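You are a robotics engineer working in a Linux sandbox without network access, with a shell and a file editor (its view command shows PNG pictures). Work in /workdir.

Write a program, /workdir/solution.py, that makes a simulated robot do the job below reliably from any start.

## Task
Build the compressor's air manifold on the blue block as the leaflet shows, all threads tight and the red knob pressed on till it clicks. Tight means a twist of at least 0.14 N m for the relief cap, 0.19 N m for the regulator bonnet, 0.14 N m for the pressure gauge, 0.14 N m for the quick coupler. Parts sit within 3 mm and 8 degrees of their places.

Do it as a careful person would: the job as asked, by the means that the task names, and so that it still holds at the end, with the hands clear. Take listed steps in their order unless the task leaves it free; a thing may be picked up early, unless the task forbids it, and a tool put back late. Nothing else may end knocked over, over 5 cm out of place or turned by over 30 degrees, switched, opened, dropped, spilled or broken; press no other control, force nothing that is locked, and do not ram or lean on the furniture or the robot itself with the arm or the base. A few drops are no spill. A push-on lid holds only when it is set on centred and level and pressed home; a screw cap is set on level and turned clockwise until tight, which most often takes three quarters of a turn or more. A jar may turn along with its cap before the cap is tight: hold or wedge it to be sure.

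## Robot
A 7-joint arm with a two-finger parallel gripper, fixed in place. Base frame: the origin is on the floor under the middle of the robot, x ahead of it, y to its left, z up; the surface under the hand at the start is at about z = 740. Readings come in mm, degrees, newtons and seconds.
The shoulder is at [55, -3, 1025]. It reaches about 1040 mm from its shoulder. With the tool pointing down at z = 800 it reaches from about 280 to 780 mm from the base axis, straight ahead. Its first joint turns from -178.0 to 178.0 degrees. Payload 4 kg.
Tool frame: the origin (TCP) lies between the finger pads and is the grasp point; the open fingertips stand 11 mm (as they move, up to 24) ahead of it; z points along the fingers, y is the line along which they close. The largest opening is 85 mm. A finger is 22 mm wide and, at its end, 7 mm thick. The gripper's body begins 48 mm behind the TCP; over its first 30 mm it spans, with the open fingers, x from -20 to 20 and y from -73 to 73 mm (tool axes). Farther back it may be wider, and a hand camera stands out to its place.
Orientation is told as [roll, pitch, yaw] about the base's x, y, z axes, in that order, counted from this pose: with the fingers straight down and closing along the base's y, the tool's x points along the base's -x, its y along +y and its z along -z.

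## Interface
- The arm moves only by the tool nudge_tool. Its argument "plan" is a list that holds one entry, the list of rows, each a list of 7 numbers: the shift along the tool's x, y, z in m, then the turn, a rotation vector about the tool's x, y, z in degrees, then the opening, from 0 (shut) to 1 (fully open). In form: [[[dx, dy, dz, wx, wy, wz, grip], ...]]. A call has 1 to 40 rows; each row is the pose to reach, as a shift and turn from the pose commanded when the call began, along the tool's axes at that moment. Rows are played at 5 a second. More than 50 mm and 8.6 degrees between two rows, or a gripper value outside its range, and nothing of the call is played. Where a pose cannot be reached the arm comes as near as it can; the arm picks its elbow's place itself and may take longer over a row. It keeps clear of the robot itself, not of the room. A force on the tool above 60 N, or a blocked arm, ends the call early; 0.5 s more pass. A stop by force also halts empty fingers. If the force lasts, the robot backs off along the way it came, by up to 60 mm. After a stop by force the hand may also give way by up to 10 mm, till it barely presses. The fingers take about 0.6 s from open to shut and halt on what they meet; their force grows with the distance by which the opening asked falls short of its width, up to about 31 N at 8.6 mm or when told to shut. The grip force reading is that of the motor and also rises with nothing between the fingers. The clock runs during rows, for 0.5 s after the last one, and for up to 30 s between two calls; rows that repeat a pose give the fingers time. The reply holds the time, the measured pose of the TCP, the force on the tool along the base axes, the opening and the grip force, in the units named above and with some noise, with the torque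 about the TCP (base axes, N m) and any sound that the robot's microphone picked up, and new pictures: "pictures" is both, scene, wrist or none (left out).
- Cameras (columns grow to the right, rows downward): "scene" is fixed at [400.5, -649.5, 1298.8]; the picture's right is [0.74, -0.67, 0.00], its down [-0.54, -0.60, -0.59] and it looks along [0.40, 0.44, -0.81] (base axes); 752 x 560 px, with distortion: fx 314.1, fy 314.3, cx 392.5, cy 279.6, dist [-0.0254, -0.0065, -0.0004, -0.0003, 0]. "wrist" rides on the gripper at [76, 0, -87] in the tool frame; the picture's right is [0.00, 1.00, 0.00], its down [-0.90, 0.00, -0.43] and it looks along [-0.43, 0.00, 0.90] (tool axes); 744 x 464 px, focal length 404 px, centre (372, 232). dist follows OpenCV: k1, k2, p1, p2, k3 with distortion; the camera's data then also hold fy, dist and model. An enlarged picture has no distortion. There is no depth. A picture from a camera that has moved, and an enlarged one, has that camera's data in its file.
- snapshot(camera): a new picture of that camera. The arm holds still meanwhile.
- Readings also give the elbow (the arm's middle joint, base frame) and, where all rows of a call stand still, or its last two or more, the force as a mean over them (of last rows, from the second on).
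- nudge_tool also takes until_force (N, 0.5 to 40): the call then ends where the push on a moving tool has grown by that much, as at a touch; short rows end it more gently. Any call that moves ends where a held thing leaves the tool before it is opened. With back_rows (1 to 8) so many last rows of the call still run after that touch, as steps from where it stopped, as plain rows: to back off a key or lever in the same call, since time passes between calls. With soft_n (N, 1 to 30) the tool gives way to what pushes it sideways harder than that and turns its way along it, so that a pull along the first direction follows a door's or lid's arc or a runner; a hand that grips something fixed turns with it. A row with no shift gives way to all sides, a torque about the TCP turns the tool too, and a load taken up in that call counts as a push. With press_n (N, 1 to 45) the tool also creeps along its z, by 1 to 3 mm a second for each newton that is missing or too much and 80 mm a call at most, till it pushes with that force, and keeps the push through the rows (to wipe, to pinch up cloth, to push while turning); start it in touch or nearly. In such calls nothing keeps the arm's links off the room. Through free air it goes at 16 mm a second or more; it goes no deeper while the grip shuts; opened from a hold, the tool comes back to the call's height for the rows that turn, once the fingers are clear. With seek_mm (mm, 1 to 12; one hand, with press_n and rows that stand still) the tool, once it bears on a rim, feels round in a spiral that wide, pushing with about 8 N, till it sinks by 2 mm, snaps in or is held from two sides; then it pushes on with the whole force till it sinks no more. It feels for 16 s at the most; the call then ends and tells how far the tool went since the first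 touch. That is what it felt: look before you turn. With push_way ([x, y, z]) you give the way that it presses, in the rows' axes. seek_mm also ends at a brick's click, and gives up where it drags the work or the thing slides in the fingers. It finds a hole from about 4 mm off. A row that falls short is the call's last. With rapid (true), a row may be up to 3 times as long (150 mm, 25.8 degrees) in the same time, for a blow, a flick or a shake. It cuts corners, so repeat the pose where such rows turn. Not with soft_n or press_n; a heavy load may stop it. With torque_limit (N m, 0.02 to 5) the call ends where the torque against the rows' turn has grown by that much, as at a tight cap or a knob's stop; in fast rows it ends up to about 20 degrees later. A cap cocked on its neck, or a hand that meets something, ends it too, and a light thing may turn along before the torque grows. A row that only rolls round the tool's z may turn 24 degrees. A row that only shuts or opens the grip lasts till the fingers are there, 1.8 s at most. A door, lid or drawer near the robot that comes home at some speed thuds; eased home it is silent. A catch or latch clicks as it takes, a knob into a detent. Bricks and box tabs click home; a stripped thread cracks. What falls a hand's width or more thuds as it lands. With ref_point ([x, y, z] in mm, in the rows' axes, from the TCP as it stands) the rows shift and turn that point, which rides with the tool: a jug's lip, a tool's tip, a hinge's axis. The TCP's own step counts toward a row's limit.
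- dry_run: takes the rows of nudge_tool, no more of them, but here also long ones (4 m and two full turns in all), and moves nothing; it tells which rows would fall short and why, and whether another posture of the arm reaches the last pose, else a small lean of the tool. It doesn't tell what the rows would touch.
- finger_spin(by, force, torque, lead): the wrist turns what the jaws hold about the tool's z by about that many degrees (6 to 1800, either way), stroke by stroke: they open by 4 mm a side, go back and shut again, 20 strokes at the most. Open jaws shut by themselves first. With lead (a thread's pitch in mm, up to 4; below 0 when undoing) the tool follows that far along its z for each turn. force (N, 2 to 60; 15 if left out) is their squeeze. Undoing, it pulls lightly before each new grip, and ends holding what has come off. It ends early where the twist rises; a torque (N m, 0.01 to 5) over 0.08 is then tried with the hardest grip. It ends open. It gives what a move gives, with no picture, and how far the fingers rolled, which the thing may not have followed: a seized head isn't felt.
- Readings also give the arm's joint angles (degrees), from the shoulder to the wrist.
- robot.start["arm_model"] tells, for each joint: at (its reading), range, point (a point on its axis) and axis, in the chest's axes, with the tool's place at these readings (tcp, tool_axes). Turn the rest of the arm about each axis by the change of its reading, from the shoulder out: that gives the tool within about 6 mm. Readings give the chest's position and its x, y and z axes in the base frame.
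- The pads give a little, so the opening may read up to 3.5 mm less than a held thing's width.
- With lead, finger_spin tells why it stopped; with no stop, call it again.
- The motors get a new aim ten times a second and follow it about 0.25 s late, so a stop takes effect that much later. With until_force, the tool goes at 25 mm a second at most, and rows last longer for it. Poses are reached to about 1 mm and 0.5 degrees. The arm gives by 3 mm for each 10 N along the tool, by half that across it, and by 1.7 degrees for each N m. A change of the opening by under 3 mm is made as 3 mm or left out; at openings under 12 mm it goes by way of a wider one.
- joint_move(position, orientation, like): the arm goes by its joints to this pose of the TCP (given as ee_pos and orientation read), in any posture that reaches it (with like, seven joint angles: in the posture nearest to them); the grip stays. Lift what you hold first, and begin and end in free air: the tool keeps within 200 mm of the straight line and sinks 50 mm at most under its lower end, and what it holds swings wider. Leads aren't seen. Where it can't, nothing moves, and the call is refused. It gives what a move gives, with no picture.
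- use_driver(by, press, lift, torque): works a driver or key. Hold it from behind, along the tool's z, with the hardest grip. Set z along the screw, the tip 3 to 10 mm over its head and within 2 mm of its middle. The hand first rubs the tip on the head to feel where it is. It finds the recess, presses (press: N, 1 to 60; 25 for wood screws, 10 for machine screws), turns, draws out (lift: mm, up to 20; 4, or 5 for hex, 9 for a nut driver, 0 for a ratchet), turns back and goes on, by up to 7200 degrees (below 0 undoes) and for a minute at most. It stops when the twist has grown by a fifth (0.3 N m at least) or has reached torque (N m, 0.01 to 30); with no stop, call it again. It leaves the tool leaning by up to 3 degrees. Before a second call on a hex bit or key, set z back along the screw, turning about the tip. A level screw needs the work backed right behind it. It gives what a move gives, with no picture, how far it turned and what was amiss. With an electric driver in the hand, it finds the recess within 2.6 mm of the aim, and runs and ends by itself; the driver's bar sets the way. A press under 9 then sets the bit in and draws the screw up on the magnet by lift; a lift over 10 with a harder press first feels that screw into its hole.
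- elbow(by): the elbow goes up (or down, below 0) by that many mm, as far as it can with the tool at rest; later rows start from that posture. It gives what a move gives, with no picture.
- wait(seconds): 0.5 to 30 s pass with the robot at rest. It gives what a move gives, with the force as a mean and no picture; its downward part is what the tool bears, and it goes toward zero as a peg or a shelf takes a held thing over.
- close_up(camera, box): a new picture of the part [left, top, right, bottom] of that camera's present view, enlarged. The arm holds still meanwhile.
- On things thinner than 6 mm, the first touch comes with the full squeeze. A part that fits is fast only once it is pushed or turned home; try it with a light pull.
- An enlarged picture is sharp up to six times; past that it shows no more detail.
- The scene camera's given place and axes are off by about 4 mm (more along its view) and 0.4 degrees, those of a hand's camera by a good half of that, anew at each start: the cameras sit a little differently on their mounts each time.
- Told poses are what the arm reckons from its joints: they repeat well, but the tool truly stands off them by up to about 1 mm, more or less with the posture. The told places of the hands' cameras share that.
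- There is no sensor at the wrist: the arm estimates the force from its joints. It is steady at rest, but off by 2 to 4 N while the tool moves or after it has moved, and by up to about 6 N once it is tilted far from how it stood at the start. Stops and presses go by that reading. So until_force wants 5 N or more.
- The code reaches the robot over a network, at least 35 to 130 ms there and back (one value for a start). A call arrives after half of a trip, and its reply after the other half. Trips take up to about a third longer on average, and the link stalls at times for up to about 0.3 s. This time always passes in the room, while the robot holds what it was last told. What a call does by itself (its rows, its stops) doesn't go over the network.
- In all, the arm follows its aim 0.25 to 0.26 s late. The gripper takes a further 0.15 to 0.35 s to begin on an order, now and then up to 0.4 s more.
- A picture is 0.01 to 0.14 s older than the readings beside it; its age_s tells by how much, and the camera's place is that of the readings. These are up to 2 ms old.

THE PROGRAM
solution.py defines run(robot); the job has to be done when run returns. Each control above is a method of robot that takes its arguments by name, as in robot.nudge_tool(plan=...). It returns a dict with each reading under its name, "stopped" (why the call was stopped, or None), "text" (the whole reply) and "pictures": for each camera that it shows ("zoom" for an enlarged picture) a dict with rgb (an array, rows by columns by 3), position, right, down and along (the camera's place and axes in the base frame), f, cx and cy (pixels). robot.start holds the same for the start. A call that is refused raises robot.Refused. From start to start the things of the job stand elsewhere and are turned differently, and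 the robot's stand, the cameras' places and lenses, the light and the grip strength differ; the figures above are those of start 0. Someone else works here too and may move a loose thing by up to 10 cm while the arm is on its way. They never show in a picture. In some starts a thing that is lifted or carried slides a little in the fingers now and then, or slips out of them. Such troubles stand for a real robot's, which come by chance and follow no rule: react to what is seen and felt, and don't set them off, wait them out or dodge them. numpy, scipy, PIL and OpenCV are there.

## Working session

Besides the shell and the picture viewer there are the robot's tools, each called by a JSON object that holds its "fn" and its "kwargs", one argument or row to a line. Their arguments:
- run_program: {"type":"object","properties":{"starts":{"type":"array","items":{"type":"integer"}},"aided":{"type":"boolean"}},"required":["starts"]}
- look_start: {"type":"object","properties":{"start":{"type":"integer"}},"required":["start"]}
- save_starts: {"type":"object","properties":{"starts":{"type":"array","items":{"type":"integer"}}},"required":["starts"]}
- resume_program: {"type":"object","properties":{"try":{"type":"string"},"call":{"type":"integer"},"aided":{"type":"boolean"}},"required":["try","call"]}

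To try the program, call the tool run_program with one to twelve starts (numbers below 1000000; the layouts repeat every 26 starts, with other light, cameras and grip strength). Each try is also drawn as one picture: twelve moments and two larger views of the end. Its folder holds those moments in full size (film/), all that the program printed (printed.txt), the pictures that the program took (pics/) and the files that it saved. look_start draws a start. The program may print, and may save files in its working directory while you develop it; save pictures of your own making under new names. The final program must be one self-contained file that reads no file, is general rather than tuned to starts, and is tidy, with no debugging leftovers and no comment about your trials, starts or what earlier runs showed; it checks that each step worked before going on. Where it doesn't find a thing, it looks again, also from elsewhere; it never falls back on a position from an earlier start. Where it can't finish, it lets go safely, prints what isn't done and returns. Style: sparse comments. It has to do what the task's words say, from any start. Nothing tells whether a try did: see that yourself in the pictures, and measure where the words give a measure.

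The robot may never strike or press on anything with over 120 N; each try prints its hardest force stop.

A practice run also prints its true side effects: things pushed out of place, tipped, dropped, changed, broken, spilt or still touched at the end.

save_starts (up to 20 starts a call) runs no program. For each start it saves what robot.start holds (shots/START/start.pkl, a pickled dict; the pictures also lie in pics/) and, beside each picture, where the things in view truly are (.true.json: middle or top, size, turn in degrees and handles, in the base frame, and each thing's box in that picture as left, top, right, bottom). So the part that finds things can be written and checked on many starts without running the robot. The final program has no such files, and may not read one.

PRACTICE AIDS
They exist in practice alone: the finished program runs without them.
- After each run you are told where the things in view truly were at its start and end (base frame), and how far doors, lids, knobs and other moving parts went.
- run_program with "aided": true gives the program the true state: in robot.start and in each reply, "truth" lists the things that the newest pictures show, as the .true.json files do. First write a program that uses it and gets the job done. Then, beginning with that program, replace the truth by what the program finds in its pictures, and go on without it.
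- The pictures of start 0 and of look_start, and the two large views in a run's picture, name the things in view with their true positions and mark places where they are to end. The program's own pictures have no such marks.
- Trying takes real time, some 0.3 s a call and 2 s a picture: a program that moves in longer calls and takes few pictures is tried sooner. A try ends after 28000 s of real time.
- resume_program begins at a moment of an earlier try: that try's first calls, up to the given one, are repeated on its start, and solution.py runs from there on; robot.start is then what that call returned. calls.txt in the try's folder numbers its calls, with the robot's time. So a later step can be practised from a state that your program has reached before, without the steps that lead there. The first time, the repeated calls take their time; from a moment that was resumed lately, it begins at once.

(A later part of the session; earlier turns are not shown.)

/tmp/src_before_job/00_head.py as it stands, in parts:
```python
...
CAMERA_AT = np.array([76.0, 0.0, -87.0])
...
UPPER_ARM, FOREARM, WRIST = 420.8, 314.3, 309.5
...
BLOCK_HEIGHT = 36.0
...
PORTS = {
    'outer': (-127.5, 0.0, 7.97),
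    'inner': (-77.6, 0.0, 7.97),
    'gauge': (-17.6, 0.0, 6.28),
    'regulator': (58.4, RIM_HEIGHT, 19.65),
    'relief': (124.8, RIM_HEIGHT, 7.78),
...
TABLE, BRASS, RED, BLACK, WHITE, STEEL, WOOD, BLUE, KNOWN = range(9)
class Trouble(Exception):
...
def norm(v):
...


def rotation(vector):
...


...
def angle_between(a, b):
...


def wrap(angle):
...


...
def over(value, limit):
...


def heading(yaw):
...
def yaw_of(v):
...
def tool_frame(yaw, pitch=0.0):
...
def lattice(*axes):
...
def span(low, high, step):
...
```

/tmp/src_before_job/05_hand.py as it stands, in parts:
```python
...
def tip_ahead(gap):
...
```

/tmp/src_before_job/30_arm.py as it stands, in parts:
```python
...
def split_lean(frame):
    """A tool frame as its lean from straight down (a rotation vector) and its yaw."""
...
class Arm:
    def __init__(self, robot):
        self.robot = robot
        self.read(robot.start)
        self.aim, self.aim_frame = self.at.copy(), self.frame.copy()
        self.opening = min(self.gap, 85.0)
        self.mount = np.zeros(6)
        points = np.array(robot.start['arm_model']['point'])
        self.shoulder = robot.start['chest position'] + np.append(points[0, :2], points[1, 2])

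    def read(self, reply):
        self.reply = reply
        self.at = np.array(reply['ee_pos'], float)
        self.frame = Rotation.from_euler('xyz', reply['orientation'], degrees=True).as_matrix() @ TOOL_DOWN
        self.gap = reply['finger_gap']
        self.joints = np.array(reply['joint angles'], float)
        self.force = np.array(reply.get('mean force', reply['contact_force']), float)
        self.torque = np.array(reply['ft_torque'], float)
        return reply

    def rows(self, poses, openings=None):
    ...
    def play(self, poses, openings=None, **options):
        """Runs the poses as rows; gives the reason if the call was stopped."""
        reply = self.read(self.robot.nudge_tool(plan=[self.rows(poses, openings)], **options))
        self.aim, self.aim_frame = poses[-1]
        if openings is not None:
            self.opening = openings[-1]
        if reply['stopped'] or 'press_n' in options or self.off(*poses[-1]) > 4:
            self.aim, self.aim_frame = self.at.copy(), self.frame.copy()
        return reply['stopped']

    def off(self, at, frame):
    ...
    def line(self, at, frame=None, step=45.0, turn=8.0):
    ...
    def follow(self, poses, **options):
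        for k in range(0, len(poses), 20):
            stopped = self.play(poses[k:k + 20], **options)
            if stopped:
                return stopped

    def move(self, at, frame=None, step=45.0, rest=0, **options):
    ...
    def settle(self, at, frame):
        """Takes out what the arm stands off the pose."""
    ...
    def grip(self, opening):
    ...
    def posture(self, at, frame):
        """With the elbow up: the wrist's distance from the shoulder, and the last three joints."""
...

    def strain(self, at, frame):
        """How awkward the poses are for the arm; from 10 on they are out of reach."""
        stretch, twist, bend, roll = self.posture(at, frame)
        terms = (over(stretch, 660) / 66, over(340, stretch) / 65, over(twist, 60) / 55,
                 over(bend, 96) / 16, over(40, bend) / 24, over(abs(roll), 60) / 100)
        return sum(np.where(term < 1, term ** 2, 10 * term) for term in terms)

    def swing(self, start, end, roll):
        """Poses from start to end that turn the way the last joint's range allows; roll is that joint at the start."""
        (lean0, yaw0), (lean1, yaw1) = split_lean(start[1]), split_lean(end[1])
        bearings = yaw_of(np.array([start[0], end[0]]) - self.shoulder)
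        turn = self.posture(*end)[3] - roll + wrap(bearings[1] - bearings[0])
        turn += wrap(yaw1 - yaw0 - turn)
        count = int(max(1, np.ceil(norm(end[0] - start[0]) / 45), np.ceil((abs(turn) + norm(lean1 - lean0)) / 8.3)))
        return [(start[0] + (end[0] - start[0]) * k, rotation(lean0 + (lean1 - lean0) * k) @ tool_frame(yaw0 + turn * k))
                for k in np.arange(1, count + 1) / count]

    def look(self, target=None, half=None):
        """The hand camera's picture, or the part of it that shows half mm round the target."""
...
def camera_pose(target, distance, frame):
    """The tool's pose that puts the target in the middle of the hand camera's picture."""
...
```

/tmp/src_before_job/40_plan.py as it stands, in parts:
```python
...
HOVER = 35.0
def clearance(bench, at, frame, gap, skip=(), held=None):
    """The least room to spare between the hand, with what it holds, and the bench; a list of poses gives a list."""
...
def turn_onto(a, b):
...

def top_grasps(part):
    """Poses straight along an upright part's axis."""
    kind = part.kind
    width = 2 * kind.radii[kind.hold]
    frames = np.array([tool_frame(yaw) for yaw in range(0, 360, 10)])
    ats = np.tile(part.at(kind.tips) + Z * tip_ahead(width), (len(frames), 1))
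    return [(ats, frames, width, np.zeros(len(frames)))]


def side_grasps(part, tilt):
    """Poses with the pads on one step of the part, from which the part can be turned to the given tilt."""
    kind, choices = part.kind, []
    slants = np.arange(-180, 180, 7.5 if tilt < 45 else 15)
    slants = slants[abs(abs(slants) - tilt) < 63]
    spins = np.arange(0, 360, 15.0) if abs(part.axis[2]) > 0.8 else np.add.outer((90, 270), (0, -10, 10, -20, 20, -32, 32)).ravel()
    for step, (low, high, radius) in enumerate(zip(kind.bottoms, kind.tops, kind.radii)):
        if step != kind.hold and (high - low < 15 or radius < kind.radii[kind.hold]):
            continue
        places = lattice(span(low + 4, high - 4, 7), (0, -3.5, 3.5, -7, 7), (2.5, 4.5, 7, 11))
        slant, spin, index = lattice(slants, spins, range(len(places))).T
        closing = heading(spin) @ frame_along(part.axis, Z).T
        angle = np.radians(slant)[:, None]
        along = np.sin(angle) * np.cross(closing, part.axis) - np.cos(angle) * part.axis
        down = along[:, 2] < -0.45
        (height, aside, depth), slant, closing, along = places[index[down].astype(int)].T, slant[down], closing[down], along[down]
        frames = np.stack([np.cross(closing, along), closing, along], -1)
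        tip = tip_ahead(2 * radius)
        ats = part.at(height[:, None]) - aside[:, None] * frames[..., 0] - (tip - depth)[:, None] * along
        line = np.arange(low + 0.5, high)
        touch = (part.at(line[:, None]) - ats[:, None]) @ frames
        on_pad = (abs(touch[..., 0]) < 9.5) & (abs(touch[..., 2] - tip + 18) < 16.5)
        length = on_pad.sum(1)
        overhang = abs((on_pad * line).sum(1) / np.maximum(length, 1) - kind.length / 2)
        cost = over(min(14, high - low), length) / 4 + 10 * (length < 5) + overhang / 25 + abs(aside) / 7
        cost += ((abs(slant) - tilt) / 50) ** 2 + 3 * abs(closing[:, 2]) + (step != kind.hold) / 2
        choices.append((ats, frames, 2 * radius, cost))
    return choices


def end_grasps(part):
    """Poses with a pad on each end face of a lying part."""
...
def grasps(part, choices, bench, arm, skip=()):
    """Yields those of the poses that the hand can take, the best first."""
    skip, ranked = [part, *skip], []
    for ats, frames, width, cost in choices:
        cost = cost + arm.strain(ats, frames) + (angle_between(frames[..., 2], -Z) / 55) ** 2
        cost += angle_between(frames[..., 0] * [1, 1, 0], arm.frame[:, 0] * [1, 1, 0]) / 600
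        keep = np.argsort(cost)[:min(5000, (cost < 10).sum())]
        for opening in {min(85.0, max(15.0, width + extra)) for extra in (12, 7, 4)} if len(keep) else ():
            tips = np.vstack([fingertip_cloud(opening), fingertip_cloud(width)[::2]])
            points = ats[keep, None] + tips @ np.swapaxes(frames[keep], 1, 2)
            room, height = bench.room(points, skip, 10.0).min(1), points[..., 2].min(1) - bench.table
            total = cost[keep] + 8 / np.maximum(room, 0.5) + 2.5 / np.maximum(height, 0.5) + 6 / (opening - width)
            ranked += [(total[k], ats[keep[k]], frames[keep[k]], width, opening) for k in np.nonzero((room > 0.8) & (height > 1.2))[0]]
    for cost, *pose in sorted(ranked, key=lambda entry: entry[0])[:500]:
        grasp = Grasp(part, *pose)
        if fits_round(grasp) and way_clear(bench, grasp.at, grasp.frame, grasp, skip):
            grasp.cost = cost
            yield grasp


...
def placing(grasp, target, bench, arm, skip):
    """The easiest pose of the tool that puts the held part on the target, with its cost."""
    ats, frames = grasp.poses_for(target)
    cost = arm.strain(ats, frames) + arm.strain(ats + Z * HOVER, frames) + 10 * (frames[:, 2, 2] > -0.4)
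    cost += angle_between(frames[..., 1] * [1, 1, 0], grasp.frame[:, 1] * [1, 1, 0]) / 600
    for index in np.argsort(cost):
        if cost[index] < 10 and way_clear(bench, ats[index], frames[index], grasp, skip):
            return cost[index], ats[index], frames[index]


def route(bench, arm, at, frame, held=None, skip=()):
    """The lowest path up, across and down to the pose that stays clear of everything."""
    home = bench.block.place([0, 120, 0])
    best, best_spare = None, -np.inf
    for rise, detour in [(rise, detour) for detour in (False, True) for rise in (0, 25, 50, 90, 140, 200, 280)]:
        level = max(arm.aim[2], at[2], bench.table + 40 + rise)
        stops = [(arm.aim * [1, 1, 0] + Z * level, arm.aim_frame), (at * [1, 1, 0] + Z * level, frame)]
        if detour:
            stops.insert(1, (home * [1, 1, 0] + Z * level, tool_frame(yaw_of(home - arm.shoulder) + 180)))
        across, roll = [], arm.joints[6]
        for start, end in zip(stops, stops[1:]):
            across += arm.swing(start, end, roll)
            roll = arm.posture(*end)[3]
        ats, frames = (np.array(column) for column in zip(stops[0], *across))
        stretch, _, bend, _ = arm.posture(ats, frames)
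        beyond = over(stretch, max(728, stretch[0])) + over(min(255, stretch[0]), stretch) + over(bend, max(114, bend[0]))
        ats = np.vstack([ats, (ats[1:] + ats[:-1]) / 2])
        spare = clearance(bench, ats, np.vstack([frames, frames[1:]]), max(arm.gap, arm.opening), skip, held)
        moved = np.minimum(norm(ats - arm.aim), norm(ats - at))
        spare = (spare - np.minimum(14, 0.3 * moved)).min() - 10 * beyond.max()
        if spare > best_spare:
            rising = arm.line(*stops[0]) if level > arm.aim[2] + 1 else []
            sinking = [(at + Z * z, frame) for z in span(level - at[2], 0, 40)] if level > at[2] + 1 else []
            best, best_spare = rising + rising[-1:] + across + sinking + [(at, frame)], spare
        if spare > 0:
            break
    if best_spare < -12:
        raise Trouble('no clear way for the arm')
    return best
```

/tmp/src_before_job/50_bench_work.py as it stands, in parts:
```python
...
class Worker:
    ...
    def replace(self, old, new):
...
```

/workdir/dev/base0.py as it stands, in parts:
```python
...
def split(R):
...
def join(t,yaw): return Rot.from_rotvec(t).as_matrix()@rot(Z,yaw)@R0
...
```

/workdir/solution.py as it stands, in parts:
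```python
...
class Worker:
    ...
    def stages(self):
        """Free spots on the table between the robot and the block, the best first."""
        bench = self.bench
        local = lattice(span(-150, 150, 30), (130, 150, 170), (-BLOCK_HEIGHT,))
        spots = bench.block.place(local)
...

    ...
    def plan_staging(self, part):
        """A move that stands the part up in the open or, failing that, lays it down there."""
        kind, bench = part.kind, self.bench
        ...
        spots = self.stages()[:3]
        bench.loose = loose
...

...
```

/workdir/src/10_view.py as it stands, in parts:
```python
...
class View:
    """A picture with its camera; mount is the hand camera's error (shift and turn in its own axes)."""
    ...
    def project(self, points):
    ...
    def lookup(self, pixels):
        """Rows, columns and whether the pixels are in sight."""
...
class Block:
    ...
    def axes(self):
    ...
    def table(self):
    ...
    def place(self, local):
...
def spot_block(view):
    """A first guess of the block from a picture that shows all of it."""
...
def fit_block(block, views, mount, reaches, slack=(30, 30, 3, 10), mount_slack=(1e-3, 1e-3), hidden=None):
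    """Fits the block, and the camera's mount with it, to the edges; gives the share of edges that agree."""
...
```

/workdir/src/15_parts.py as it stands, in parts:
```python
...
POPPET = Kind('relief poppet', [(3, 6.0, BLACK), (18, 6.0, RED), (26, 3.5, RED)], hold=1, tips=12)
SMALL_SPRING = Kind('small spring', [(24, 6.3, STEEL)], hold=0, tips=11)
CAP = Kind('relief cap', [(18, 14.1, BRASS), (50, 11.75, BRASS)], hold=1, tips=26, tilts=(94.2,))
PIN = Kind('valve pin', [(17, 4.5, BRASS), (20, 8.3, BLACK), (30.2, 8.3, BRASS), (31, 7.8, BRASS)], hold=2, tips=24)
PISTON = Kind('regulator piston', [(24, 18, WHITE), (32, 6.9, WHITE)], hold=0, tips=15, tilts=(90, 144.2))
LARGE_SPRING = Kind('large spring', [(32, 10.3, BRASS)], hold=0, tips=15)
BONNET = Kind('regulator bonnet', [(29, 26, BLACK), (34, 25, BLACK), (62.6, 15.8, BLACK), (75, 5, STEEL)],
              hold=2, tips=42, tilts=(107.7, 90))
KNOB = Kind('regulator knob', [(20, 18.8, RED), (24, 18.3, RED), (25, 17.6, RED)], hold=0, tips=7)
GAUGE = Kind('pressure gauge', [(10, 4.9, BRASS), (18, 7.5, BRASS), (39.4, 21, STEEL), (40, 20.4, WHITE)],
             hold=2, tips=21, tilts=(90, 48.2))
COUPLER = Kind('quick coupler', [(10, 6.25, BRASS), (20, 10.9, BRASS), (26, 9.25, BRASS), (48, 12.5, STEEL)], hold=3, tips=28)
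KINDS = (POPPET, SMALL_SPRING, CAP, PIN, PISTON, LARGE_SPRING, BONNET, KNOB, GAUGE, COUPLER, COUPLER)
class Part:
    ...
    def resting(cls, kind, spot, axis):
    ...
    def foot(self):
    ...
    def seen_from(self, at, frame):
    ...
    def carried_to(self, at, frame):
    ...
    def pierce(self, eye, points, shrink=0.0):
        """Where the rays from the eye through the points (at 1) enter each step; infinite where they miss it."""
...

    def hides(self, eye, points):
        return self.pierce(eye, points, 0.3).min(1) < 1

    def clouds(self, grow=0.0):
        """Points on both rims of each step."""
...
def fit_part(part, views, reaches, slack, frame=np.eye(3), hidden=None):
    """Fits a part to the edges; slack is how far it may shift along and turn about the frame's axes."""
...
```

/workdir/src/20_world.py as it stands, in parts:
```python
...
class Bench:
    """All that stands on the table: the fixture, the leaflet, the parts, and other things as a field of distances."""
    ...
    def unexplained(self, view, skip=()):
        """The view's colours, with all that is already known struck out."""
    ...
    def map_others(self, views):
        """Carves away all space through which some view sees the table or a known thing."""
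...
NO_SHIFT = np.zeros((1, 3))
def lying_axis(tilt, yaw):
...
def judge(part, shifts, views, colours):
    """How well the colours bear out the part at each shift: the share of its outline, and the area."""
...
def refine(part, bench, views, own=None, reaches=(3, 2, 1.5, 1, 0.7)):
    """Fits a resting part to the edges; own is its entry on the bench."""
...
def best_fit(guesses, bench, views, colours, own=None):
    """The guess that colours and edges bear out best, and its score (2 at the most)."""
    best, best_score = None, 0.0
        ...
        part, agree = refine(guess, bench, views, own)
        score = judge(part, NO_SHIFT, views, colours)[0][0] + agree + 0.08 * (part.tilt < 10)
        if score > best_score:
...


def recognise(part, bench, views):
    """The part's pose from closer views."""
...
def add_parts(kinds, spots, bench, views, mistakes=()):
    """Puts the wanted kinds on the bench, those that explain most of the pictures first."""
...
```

View /workdir/pics/a.png

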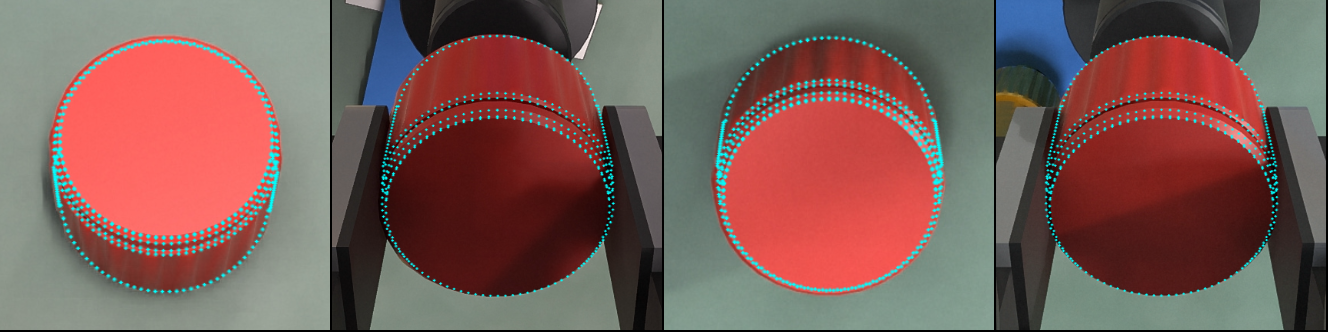

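```bash
cd /workdir && python3 - <<'E'
def sub(path, old, new, count=1):
    s=open(path).read(); assert old in s, (path, old[:60]); open(path,'w').write(s.replace(old,new,count))
sub('src/15_parts.py','[(20, 18.8, RED), (24, 18.3, RED), (25, 17.6, RED)]','[(20, 18.8, RED), (24, 19.0, RED), (25, 18.1, RED)]')
sub('src/20_world.py','0.08 * (part.tilt < 10)','0.2 * (part.tilt < 10)')
sub('src/20_world.py',' and its score (2 at the most)',' and its score')
p='src/30_arm.py'
sub(p,'''        self.read(robot.start)
        self.aim, self.aim_frame = self.at.copy(), self.frame.copy()
''','''        self.clicks = 0
        self.read(robot.start)
        self.sync()
''')
sub(p,'''        self.reply = reply
''','')
sub(p,'''        self.torque = np.array(reply['ft_torque'], float)
        return reply
''','''        self.twist = reply['ft_torque'][2]
        self.clicks += any(word in line for line in reply['text'].split('\\n') if line.startswith('heard') for word in ('snap', 'click'))
        return reply

    def sync(self):
        """Counts further rows from the measured pose."""
        self.aim, self.aim_frame = self.at.copy(), self.frame.copy()
''')
sub(p,'''        if reply['stopped'] or 'press_n' in options or self.off(*poses[-1]) > 4:
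            self.aim, self.aim_frame = self.at.copy(), self.frame.copy()
''','''        if reply['stopped']:
            self.sync()
''')
sub(p,'''            self.aim, self.aim_frame = self.at.copy(), self.frame.copy()
            self.move(at, frame, rest=1)
''','''            self.sync()
            self.move(at, frame, rest=1)

    def roll(self, angle):
        """Poses that turn the tool clockwise about its own axis, and a last one at rest."""
        count = int(max(1, np.ceil(abs(angle) / 22)))
        return [(self.aim, self.aim_frame @ rotation(Z * angle * min(1, k / count))) for k in range(1, count + 2)]
''')
sub(p,'''        for k in range(0, len(poses), 20):
            stopped = self.play(poses[k:k + 20], **options)''','''        for k in range(0, len(poses), 20):
            stopped = self.play(poses[k:k + 20], **options)''')
p='src/40_plan.py'
sub(p,'''    kind = part.kind
    width = 2 * kind.radii[kind.hold]
    frames = np.array([tool_frame(yaw) for yaw in range(0, 360, 10)])
    ats = np.tile(part.at(kind.tips) + Z * tip_ahead(width), (len(frames), 1))
    return [(ats, frames, width, np.zeros(len(frames)))]
''','''    frames = np.array([tool_frame(yaw) for yaw in range(0, 360, 10)])
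    return [(np.tile(grip_point(part), (len(frames), 1)), frames, part.kind.width, np.zeros(len(frames)))]
''')
sub(p,'''def top_grasps(part):''','''def grip_point(part):
    return part.at(part.kind.tips) + Z * tip_ahead(part.kind.width)


def top_grasps(part):''')
sub(p,'places = lattice(span(low + 4, high - 4, 7),','places = lattice(span(low + 4, high - 1, 6),')
sub(p,'''        cost = cost + arm.strain(ats, frames) + (angle''','''        cost = cost + np.maximum(arm.strain(ats, frames), arm.strain(ats + Z * 55, frames)) + (angle''')
sub(p,'''        ats, frames = (np.array(column) for column in zip(stops[0], *across))
        stretch, _, bend, _ = arm.posture(ats, frames)
''','''        ats, frames = (np.array(column) for column in zip(stops[0], *across))
        ats[:, 2] = np.minimum(ats[:, 2], np.maximum(arm.ceiling(ats, frames), min(arm.aim[2], at[2])))
        stretch, _, bend, _ = arm.posture(ats, frames)
        path = list(zip(ats, frames))
''')
sub(p,'''            rising = arm.line(*stops[0]) if level > arm.aim[2] + 1 else []
            sinking = [(at + Z * z, frame) for z in span(level - at[2], 0, 40)] if level > at[2] + 1 else []
            best, best_spare = rising + rising[-1:] + across + sinking + [(at, frame)], spare
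''','''            rising = arm.line(*path[0]) + path[:1] if path[0][0][2] > arm.aim[2] + 1 else []
            drop = path[-1][0][2] - at[2]
            sinking = [(at + Z * z, frame) for z in span(drop, 0, 40)] if drop > 1 else []
            best, best_spare = rising + path[1:] + sinking + [(at, frame)], spare
''')
sub(p,'def route(bench, arm, at, frame, held=None, skip=()):','def route(bench, arm, at, frame, held=None):')
sub(p,'max(arm.gap, arm.opening), skip, held)','max(arm.gap, arm.opening), held=held)')
p='src/30_arm.py'
sub(p,'''    def strain(self''','''    def ceiling(self, at, frame):
        """The greatest height that the tool reaches over these places."""
        wrist = at - WRIST * frame[..., 2] - self.shoulder
        return at[..., 2] - wrist[..., 2] + np.sqrt(over(726 ** 2, norm(wrist[..., :2]) ** 2))

    def strain(self''')
sub(p,'''        count = int(max(1, np.ceil(norm(end[0] - start[0]) / 45),''','''        count = int(max(1, np.ceil(norm(end[0] - start[0]) / 45),''')
E
cat > src/50_looking.py <<'E'

# ---------------------------------------------------------------- looking

class Watcher:
    """Moves the hand camera about and keeps the picture of the bench up to date."""

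    def __init__(self, robot):
        self.robot, self.arm = robot, Arm(robot)
        self.bench, self.held = None, None
        self.mistakes, self.last_seen = [], {}

    def go(self, at, frame):
        arm = self.arm
        for _ in range(2):
            arm.sync()
            if arm.follow(route(self.bench, arm, at, frame, self.held)):
                raise Trouble('the arm was stopped on its way')
            if arm.off(at, frame) < 4:
                return
            self.lift_elbow(0)
        raise Trouble('a pose is out of reach')

    def fly(self, at, frame):
        """Goes straight to a pose high over the table."""
        arm = self.arm
        arm.sync()
        poses = arm.swing((arm.aim, arm.aim_frame), (at, frame), arm.joints[6])
        arm.follow(poses + poses[-1:])

    def lift_elbow(self, beyond=25):
        if abs(self.arm.joints[2]) > beyond:
            self.arm.read(self.robot.elbow(by=150))

    def locate_block(self):
        """A first guess of the block from the scene camera, or else from the hand's."""
        arm = self.arm
        views, bearings = [View(self.robot.start['pictures']['scene'])], list(range(-90, 91, 30))
        arm.look()
        arm.move(arm.aim * [1, 1, 0] + Z * 1060)
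        self.lift_elbow(10)
        while True:
            for view in views:
                block = spot_block(view)
                if block is not None:
                    return fit_block(block, [view], np.zeros(6), (10, 6, 4, 3), slack=(30, 30, 0.01, 10))[0]
            if not bearings:
                raise Trouble('the block is nowhere to be seen')
            bearing = bearings.pop(0)
            self.fly(heading(bearing) * 500 + Z * 1100, tool_frame(bearing + 180, 25))
            views = [View(self.robot.snapshot(camera='scene')['pictures']['scene']), arm.look()]

    def survey_poses(self, block):
        side = 1 if (self.arm.at - block.centre) @ block.axes[:, 0] > 0 else -1
        stations = [(x, 100, 25) for x in (300, 100, -100, -300)] + [(x, -130, 31) for x in (-300, -100, 100, 300)]
        return [camera_pose(block.place([x * side, y, -BLOCK_HEIGHT]), 390, tool_frame(block.yaw + 90, pitch))
                for x, y, pitch in stations]

    def survey(self):
        """Finds the block, the hand camera's error and all that stands round the block."""
        arm, block = self.arm, self.locate_block()
        views, close = [], []
        for pose in self.survey_poses(block):
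            self.fly(*pose)
            views.append(arm.look())
        block = fit_block(block, views, np.zeros(6), (12, 8, 5, 3, 2), mount_slack=(2.5, 0.3))[0]
        side = np.sign((arm.at - block.centre) @ block.axes[:, 0])
        for x, yaw, pitch in ((70, 170, 10), (-70, 90, -5), (-70, 0, 25), (70, 10, -10)):
            target = block.place(X * x * side)
            self.fly(*camera_pose(target, 270, tool_frame(block.yaw + yaw, pitch)))
            close.append(arm.look(target, 75))
        block, mount, agree = fit_block(block, views + close, np.zeros(6), (5, 4, 3, 2, 1.5, 1, 0.7, 0.5), mount_slack=(2.5, 0.3))
        if agree < 0.3:
            raise Trouble('the block does not look as it should')
        arm.mount, self.bench = mount, Bench(block, views)
        add_parts(KINDS, self.spots(), self.bench, views)
        self.bench.map_others(views)

    def spots(self):
        return self.bench.block.place(lattice(span(-450, 450, 3), span(-320, 300, 3), (0,)))

    def viewpoint(self, part, avoid=None, distances=(270, 320)):
        """A pose from which the hand camera sees all of the part from close by, not from near avoid."""
        arm, bench = self.arm, self.bench
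        options = [camera_pose(part.middle, distance, tool_frame(yaw, pitch))
                   for yaw in range(0, 360, 20) for pitch in (0, 12, 25, 37, 48) for distance in distances]
        ats, frames = (np.array(column) for column in zip(*options))
        eyes = ats + frames @ CAMERA_AT
        cost = arm.strain(ats, frames) + norm(eyes - part.middle) / 150 + abs(angle_between(eyes - part.middle, Z) - 22) / 25
        cost += angle_between(frames[..., 0] * [1, 1, 0], arm.frame[:, 0] * [1, 1, 0]) / 150
        if avoid is not None:
            cost += over(35, angle_between(eyes - part.middle, avoid - part.middle)) / 8
        outline = np.vstack(part.clouds(-1.0))
        for index in np.argsort(cost)[:40]:
            cost[index] += 6 * bench.hidden(eyes[index], outline, [part]).mean() - 100
        for index in np.argsort(cost):
            if clearance(bench, ats[index], frames[index], 85) > 12:
                return ats[index], frames[index]
        raise Trouble(f'there is no place to look at the {part.kind.name} from')

    def look_from(self, pose):
        self.lift_elbow()
        self.go(*pose)
        if self.arm.opening < 85:
            self.arm.grip(85)

    def missing(self):
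        kinds = list(KINDS)
        for part in self.bench.loose + self.bench.fitted:
            kinds.remove(part.kind)
        return kinds

    def lose(self, part):
        self.last_seen[part.kind] = part.middle
        self.bench.loose = [other for other in self.bench.loose if other is not part]

    def take_stock(self, views):
        """Strikes off the parts that are no longer in their places and looks for all that are missing."""
        bench = self.bench
        for part in bench.loose:
            outline = np.vstack(part.clouds(-1.0))
            clear = [view for view in views if view.lookup(view.project(outline))[2].mean() > 0.9
                     and bench.hidden(view.at, outline, [part]).mean() < 0.3]
            if clear and judge(part, NO_SHIFT, clear, [bench.unexplained(view, [part]) for view in clear])[0] < 0.15:
                self.lose(part)
        if self.missing():
            spots = self.spots()
            spots = spots[np.any([view.lookup(view.project(spots))[2] for view in views], 0)]
            add_parts(self.missing(), spots, bench, views, self.mistakes)

    def search(self, kind):
        """Looks round the place where the part was last seen, then over the whole bench."""
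        bench = self.bench
        rounds = [self.survey_poses(bench.block)]
        if kind in self.last_seen:
            spot = Part.standing(kind, self.last_seen[kind] * [1, 1, 0] + Z * bench.table)
            first = self.viewpoint(spot, distances=(340, 380))
            rounds.insert(0, [first, self.viewpoint(spot, first[0] + first[1] @ CAMERA_AT, (340, 380))])
        for poses in rounds:
            views = []
            for pose in poses:
                self.look_from(pose)
                views.append(self.arm.look())
            self.take_stock(views)
            if any(part.kind is kind for part in bench.loose):
                return
        self.mistakes.clear()

    def inspect(self, part):
        """Looks at the part from close by, from a second side if in doubt; gives it as found, if it is there."""
        arm, bench = self.arm, self.bench
        views, found = [], part
        for enough in (1.6, 0.9):
            self.look_from(self.viewpoint(part, views[0].at if views else None))
            views.append(arm.look(found.middle, part.reach + 24))
            found, score = recognise(part, bench, views)
            if score > enough or score < 0.6:
                break
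        self.lose(part)
        if score > 0.9:
            bench.loose.append(found)
        else:
            self.mistakes.append(part)
        self.take_stock([arm.look()])
        return found if any(found is other for other in bench.loose) else None

    def find(self, kind):
        """A loose part of this kind, freshly seen from close by."""
        for _ in range(6):
            parts = [part for part in self.bench.loose if part.kind is kind]
            if not parts:
                self.search(kind)
                continue
            found = self.inspect(min(parts, key=lambda part: 2 * part.tilt + norm(part.middle - self.bench.block.place(Y * 150))))
            if found is not None:
                return found
        raise Trouble(f'the {kind.name} is nowhere to be seen')

E
cat > src/60_handling.py <<'E'

# ---------------------------------------------------------------- handling parts

class Handler(Watcher):
    """Takes parts up, turns them over and sets them down."""

    def __init__(self, robot):
        super().__init__(robot)
        self.grasp = None

    def stages(self, part):
        """Free spots on the table between the robot and the block, the best first."""
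        bench = self.bench
        local = lattice(span(-180, 180, 30), (130, 150, 170), (-BLOCK_HEIGHT,))
        spots = bench.block.place(local)
        room = np.full(len(spots), 150.0)
        for other in bench.loose:
            if other is not part:
                room = np.minimum(room, norm((spots - other.middle) * [1, 1, 0]) - other.reach)
        return spots[np.argsort(abs(local[:, 0]) / 5 + abs(local[:, 1] - 150) / 2 - room)[:3]]

    def plan(self, part, choices, targets, most=np.inf):
        """The best grasp, target and frame of the tool at the target."""
        for count, grasp in enumerate(grasps(part, choices, self.bench, self.arm)):
            if count > 40 or grasp.cost > most:
                return None
            for target in targets:
                frame = placing(grasp, target, self.bench, self.arm, [part])
                if frame is not None:
                    return grasp, target, frame

    def plan_staging(self, part):
        """A move that stands the part up in the open or, failing that, lays it down there."""
        kind, spots = part.kind, self.stages(part)
        tilt = kind.tilts[0]
        standing = [Part.standing(kind, spot + Z * drop) for drop in (0, 2) for spot in spots[:2]]
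        lying = [Part.resting(kind, spot, lying_axis(tilt, self.bench.block.yaw + yaw)) for spot in spots[:2] for yaw in (0, 180)]
        in_the_open = norm((part.middle - spots[0]) * [1, 1, 0]) < 35 or part.tilt < 30
        for choices, targets, most in ((side_grasps(part, 0), standing, np.inf if in_the_open else 5.5),
                                       (side_grasps(part, tilt), lying, np.inf), (end_grasps(part), lying, np.inf)):
            plan = self.plan(part, choices, targets, most)
            if plan:
                return plan

    def pick(self, part, grasp):
        """Takes the part and lifts it a little."""
        arm, bench, name = self.arm, self.bench, part.kind.name
        self.go(grasp.at + Z * HOVER, grasp.frame)
        arm.settle(grasp.at + Z * HOVER, grasp.frame)
        view = arm.look(part.middle, part.reach + 10)
        seen, agree = refine(part, bench, [view], part, (2, 1.5, 1, 0.7, 0.5))
        share = judge(seen, NO_SHIFT, [view], [bench.unexplained(view, [part])])[0][0]
        self.note('hover', share=share, agree=agree, part=part, seen=seen, view=view)
        if agree + share < 0.6 or norm(seen.middle - part.middle) > 4:
            raise Trouble(f'the {name} is not where it was')
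        at, frame = grasp.follow(seen)
        arm.play([(at + Z * HOVER, frame)] * 3, [grasp.opening] * 3)
        if arm.move(at + Z * 4, frame, step=6, until_force=8):
            raise Trouble(f'the fingers met something at the {name}')
        arm.settle(at + Z * 4, frame)
        arm.move(at, frame, step=2, rest=1, until_force=8)
        arm.grip(0)
        if abs(arm.gap - grasp.width + 1) > 3:
            raise Trouble(f'the grip on the {name} is wrong')
        held = seen.seen_from(arm.at, arm.frame)
        axis = held.axis * [1, 0, 1] if abs(held.axis[1]) < 0.7 else Y * held.axis[1]
        self.held, self.grasp = Part(part.kind, held.middle * [1, 0, 1], axis), grasp
        self.lose(part)
        arm.move(arm.aim + Z * 20, step=7, rest=1)
        self.check_hold()

    def note(self, *a, **k):
        pass

    def carried(self):
        return self.held.carried_to(self.arm.at, self.arm.frame)

    def holding(self):
        return self.held is not None and self.arm.gap > self.grasp.width - 4

    def check_hold(self):
        if not self.holding():
            raise Trouble(f'the {self.held.kind.name} slipped out')

    def look_at_held(self):
        """Corrects the held part's place in the hand, where it may have slid."""
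        arm, part = self.arm, self.carried()
        self.check_hold()
        view = arm.look(part.middle, part.reach + 12)
        colours = view.colours(self.bench.shade)
        steady = fit_part(part, [view], (2, 1.5, 1, 0.7, 0.5), (0.7, 0.7, 0.1, 0.1, 0.3, 0.1), arm.frame)
        fits = [fit_part(Part(part.kind, part.middle - Z * slid, part.axis), [view], (3, 2, 1.5, 1, 0.7, 0.5),
                         (2, 0.7, 2, 0.3, 5, 0.3), arm.frame) for slid in (0, 3, 6)]
        scores = [agree + judge(seen, NO_SHIFT, [view], [colours])[0][0] for seen, agree in [steady] + fits]
        free = fits[np.argmax(scores[1:])][0]
        slid = max(scores) > scores[0] + 0.08 and (norm(free.middle - part.middle) > 2 or angle_between(free.axis, part.axis) > 3)
        self.note('held', view=view, part=part, steady=steady[0], free=free, scores=scores, slid=slid)
        self.held = (free if slid else steady[0]).seen_from(arm.at, arm.frame)

    def pose_for(self, target, frame):
        """The tool's pose, as near this frame as may be, that puts the held part on the target."""
        frame = turn_onto(frame @ self.held.axis, target.axis) @ frame
        return target.middle - frame @ self.held.middle, frame

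    def release(self, opening):
        arm = self.arm
        self.held = None
        arm.grip(opening)
        arm.move(arm.aim + Z * HOVER, step=9, rest=1)

    def set_down(self, target, frame):
        arm = self.arm
        at, frame = self.pose_for(target, frame)
        self.go(at + Z * 15, frame)
        self.look_at_held()
        at, frame = self.pose_for(target, frame)
        arm.settle(at + Z * 15, frame)
        arm.move(at + Z * 4, step=3, until_force=6) or arm.move(at - Z * 0.7, step=0.8, rest=1, until_force=5)
        self.check_hold()
        self.bench.loose.append(Part.resting(target.kind, target.middle * [1, 1, 0] + Z * self.bench.table, target.axis))
        self.release(self.grasp.opening)

    def stage(self, part):
        """Brings the part nearer to standing in the open; if it is hemmed in, takes a neighbour away instead."""
        plan = self.plan_staging(part)
        neighbours = [other for other in self.bench.loose if other is not part and norm(other.middle - part.middle) < 130]
        for other in sorted(neighbours, key=lambda other: norm(other.middle - part.middle) - other.reach):
            if plan:
                break
            part = self.inspect(other)
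            plan = part and self.plan_staging(part)
        if not plan:
            raise Trouble('there is no way to take the part')
        grasp, target, frame = plan
        self.pick(part, grasp)
        self.set_down(target, frame)

    def free_hand(self):
        """After a trouble: sets down what the hand still holds and lifts the hand clear."""
        arm = self.arm
        if self.holding():
            part = self.carried()
            spot = self.stages(None)[0]
            axis = Z if part.tilt < 45 else lying_axis(part.kind.tilts[0], yaw_of(part.axis))
            try:
                arm.move(arm.at + Z * 20, step=7)
                return self.set_down(Part.resting(part.kind, spot, axis), arm.frame)
            except Trouble:
                if self.holding():
                    arm.move(arm.aim * [1, 1, 0] + Z * self.bench.table, step=2, until_force=6)
        if self.held is not None:
            self.last_seen[self.held.kind] = self.carried().middle
        self.release(max(arm.opening, min(85.0, arm.gap + 8)))

E
cat > src/90_job.py <<'E'

# ---------------------------------------------------------------- the job

class Step:
    """A part and its port. Heights are of the part's foot over the block: mouth where it may first touch,
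    seat where the hand lowers it to, home where it ends. tight is the twist that a thread needs."""

    def __init__(self, kind, port, mouth, seat, home, turns=0, tight=0.0):
        self.kind, self.port, self.mouth, self.seat, self.home = kind, port, mouth, seat, home
        self.turns, self.tight = turns, tight
        self.turned, self.fast = 0.0, False

    def standing(self, block, height):
        return Part.standing(self.kind, block.port(self.port) + Z * height)


def leaflet_steps():
    return [Step(POPPET, 'relief', 14, 6, 6),
            Step(SMALL_SPRING, 'relief', 32, 23.9, 23.9),
            Step(CAP, 'relief', 48, 9.2, 3.2, turns=4, tight=0.14),
            Step(PIN, 'regulator', 5, -9.5, -12),
            Step(PISTON, 'regulator', 19, 6.1, 6.1),
            Step(LARGE_SPRING, 'regulator', 38, 28.9, 28.9),
            Step(BONNET, 'regulator', 61, 9.3, 3.3, turns=3, tight=0.19),
            Step(KNOB, 'regulator', 78.3, 68.5, 66.2),
            Step(GAUGE, 'gauge', 0, -5.1, -9.1, turns=4, tight=0.14),
            Step(COUPLER, 'inner', 0, -4.1, -8.1, turns=4, tight=0.14),
            Step(COUPLER, 'outer', 0, -4.1, -8.1, turns=4, tight=0.14)]


class Fitter(Handler):
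    def on_port(self, step):
        port = self.bench.block.port(step.port)
        return [part for part in self.bench.fitted if norm((part.middle - port)[:2]) < 10]

    def window(self, step):
        """The widest range of the tool's yaw, up to 240 degrees, in which the hand has room on the port."""
        arm, bench = self.arm, self.bench
        at = grip_point(step.standing(bench.block, step.home if step.turns else step.seat))
        yaws = yaw_of(at - arm.shoulder) + 180 + span(-150, 150, 10)
        frames = np.array([tool_frame(yaw) for yaw in yaws])
        skip = self.on_port(step) + bench.fittings
        for least in (1.0, -1.5):
            room = np.minimum(*(clearance(bench, np.tile(at, (len(yaws), 1)), frames, step.kind.width + extra, skip) for extra in (0, 8)))
            runs, count = ndimage.label(room > least)
            if count:
                free = yaws[runs == np.bincount(runs)[1:].argmax() + 1]
                return max(free[0], free.mean() - 120), min(free[-1], free.mean() + 120)
        raise Trouble(f'there is no room to fit the {step.kind.name}')

    def working_frame(self, step):
        low, high = self.window(step)
        middle = (low + high) / 2
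        near = np.clip(middle + wrap(split_lean(self.arm.frame)[1] - middle), max(low, middle - 70), min(high, middle + 70))
        return tool_frame(high if step.turns else near)

    def sight_block(self, step):
        """The block as seen from where the hand is now, which takes out the arm's errors in this posture."""
        arm, bench = self.arm, self.bench
        view = arm.look(bench.block.port(step.port), 70)
        hiders = bench.fitted + bench.loose + ([self.carried()] if self.held is not None else [])
        block, _, agree = fit_block(bench.block, [view], arm.mount, (2, 1.5, 1, 0.7, 0.5), (1, 1, 0.01, 0.01),
                                    hidden=lambda eye, points: np.any([part.hides(eye, points, -0.7) for part in hiders], 0))
        self.note('sight', view=view, block=block, agree=agree)
        return block if agree > 0.3 else bench.block

    def fetch(self, step):
        """Takes the step's part from above, once it stands upright with room round it."""
        for _ in range(6):
            part = self.find(step.kind)
            grasp = next(grasps(part, top_grasps(part), self.bench, self.arm), None) if part.tilt < 10 else None
            if grasp:
                return self.pick(part, grasp)
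            self.stage(part)
        raise Trouble(f'the {step.kind.name} will not stand upright')

    def insert(self, step):
        """Lowers the held part onto its seat, trying round the port if it lands on the rim; gives the block as seen."""
        arm, frame = self.arm, self.working_frame(step)
        at, frame = self.pose_for(step.standing(self.bench.block, step.mouth + 16), frame)
        self.go(at, frame)
        arm.settle(at, frame)
        block = self.sight_block(step)
        for shift in [np.zeros(3)] + [heading(yaw) * radius for radius in (1.2, 2.2) for yaw in (0, 180, 90, 270)]:
            self.look_at_held()
            at, frame = self.pose_for(step.standing(block, step.seat), frame)
            if angle_between(frame[:, 2], -Z) > 12:
                break
            at = at + shift
            above = at + Z * (step.mouth - step.seat + 3)
            arm.move(above, frame, step=5)
            arm.settle(above, frame)
            depth = np.clip(clearance(self.bench, at, frame, step.kind.width + 8, self.on_port(step)), 0, 4)
            if arm.move(at - Z * depth, step=1.5, rest=1, until_force=6):
                self.check_hold()
                arm.aim[:2] = at[:2]
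                arm.move(arm.aim - Z * 6, step=1.5, rest=2)
                if self.carried().foot[2] - block.centre[2] > step.seat + 1:
                    arm.move(arm.aim - Z * 3, step=1.5, rest=2)
                arm.move(arm.aim * [1, 1, 0] + Z * (arm.at[2] - 0.5), rest=1)
            self.check_hold()
            self.note('insert', step=step, at=at, block=block, shift=shift)
            if self.carried().foot[2] - block.centre[2] < step.seat + (1.5 if step.turns else 3.5):
                return block
            arm.move(above + Z * 13, step=5, rest=1)
        raise Trouble(f'the {step.kind.name} will not go in')

    def regrip(self, step, block, yaw, back):
        """Opens, goes back to the yaw at the height that the thread has come to, and grips again."""
        arm, opening = self.arm, step.kind.width + 8
        height = np.interp(step.turned, (0, 360 * step.turns), (step.seat, step.home))
        at = grip_point(step.standing(block, height))
        arm.play([(arm.aim * [1, 1, 0] + Z * arm.at[2], arm.aim_frame)] * 3, [arm.opening, opening, opening])
        arm.aim_frame = arm.aim_frame
        poses = [(at, arm.aim_frame)] + [(at, frame) for _, frame in arm.roll(-back - 3)] + [(at, tool_frame(yaw))] * 3
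        if arm.play(poses, [opening] * (len(poses) - 1) + [0]) or abs(arm.gap - step.kind.width + 1) > 3:
            raise Trouble(f'the grip on the {step.kind.name} is wrong')

    def tighten(self, step, idle):
        """Turns on by small steps; whether the twist came well over what the thread needs."""
        arm, most = self.arm, 0.0
        for _ in range(15):
            arm.play(arm.roll(2))
            most = max(most, arm.twist - idle)
            self.note('twist', twist=arm.twist - idle)
            if most > 0.55:
                break
        return most > step.tight + 0.1

    def screw(self, step, block):
        """Turns the gripped part clockwise, stroke by stroke, until it is tight."""
        arm, (low, high) = self.arm, self.window(step)
        middle = (low + high) / 2
        idle, stops, first = [arm.twist], 0, step.turned

        def yaw():
            return middle + wrap(split_lean(arm.aim_frame)[1] - middle)

        while step.turned < first + 360 * step.turns + 540:
            if stops >= 2 or step.turned > 360 * step.turns + 90:
                if self.tighten(step, np.median(idle)):
                    return
                stops = 0
            start, pressed = yaw(), arm.aim - Z * 2
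            stopped = arm.play([(pressed, arm.aim_frame)] + [(pressed, frame) for _, frame in arm.roll(start - low)], torque_limit=0.3)
            step.turned += start - yaw()
            stops = stops + 1 if stopped else 0
            if not stopped:
                idle.append(arm.twist)
            self.note('stroke', step=step, stopped=stopped)
            self.regrip(step, block, high, high - yaw())
        raise Trouble(f'the {step.kind.name} does not get tight')

    def press(self, step, block, clicks):
        """Presses the knob with the shut fingertips till it clicks."""
        arm = self.arm
        top = step.standing(block, step.seat).at(step.kind.length) + Z * tip_ahead(0)
        arm.grip(0)
        for force in (30, 40):
            arm.move(top + Z * 8, step=8)
            arm.move(top - Z * 22, step=1.5, until_force=force) or arm.move(top - Z * 32, step=1.5, until_force=8)
            self.note('press', step=step, top=top)
            arm.move(top + Z * 25, step=6)
            if arm.clicks > clicks:
                arm.grip(step.kind.width + 8)
                return
        raise Trouble('the knob does not click')

    def seen_on_port(self, step, block):
        """How high the part stands on its port, or None if it is not there."""
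        arm = self.arm
        part = step.standing(block, step.home)
        view = arm.look(part.middle, part.reach + 15)
        rim = block.centre[2] + max(PORTS[step.port][1], 0) + 0.5
        fits = [fit_part(step.standing(block, step.home + rise), [view], (2, 1.5, 1, 0.7, 0.5), (0.3, 0.3, 3, 2, 2, 0.1),
                         hidden=lambda eye, points: points[:, 2] < rim) for rise in (0, 3, 6)]
        seen, agree = max(fits, key=lambda fit: fit[1])
        self.note('on_port', step=step, view=view, fits=fits, block=block)
        return seen.foot[2] - block.centre[2] if agree > 0.3 else None

    def fit(self, step):
        arm, clicks = self.arm, self.arm.clicks
        self.fetch(step)
        block = self.insert(step)
        self.bench.fitted.append(step.standing(self.bench.block, step.home))
        self.held = None
        if step.turns:
            self.screw(step, block)
        self.release(step.kind.width + 8)
        if step.kind is KNOB:
            self.press(step, block, clicks)
        self.seen_on_port(step, block)

    def work_through(self, step):
        for _ in range(6):
            try:
                return self.fit(step)
            except Trouble as trouble:
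                self.note('trouble', trouble=trouble)
                last = trouble
                self.free_hand()
                if any(part.kind is step.kind for part in self.on_port(step)):
                    return
        raise last

    def withdraw(self):
        arm, block = self.arm, self.bench.block
        home = block.place([0, 170, 200])
        self.go(home, tool_frame(yaw_of(home - arm.shoulder) + 180))


def run(robot):
    fitter, steps = Fitter(robot), leaflet_steps()
    try:
        fitter.survey()
        while steps:
            fitter.work_through(steps[0])
            steps.pop(0)
        fitter.withdraw()
    except Trouble as trouble:
        print(f'Stopped, as {trouble}. Not fitted:', ', '.join(step.kind.name for step in steps))
E
python3 - <<'E'
def sub(path, old, new, count=1):
    s=open(path).read(); assert old in s, (path, old[:60]); open(path,'w').write(s.replace(old,new,count))
sub('/workdir/src/40_plan.py','''    """The easiest pose of the tool that puts the held part on the target, with its cost."""''','''    """The easiest frame of the tool that puts the held part on the target."""''')
sub('/workdir/src/40_plan.py','return cost[index], ats[index], frames[index]','return frames[index]')
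sub('/workdir/src/15_parts.py','''    def hides(self, eye, points):
        return self.pierce(eye, points, 0.3)''','''    def hides(self, eye, points, shrink=0.3):
        return self.pierce(eye, points, shrink)''')
sub('/workdir/src/90_job.py','        arm.aim_frame = arm.aim_frame\n','')
E
cat build.sh
```

```text
#!/bin/bash
# ./build.sh [extra main]
cd /workdir
if [ -n "$1" ]; then cat src/[0-8]*.py "$@" > solution.py; else cat src/*.py > solution.py; fi
python3 -m py_compile solution.py && wc -l solution.py
```

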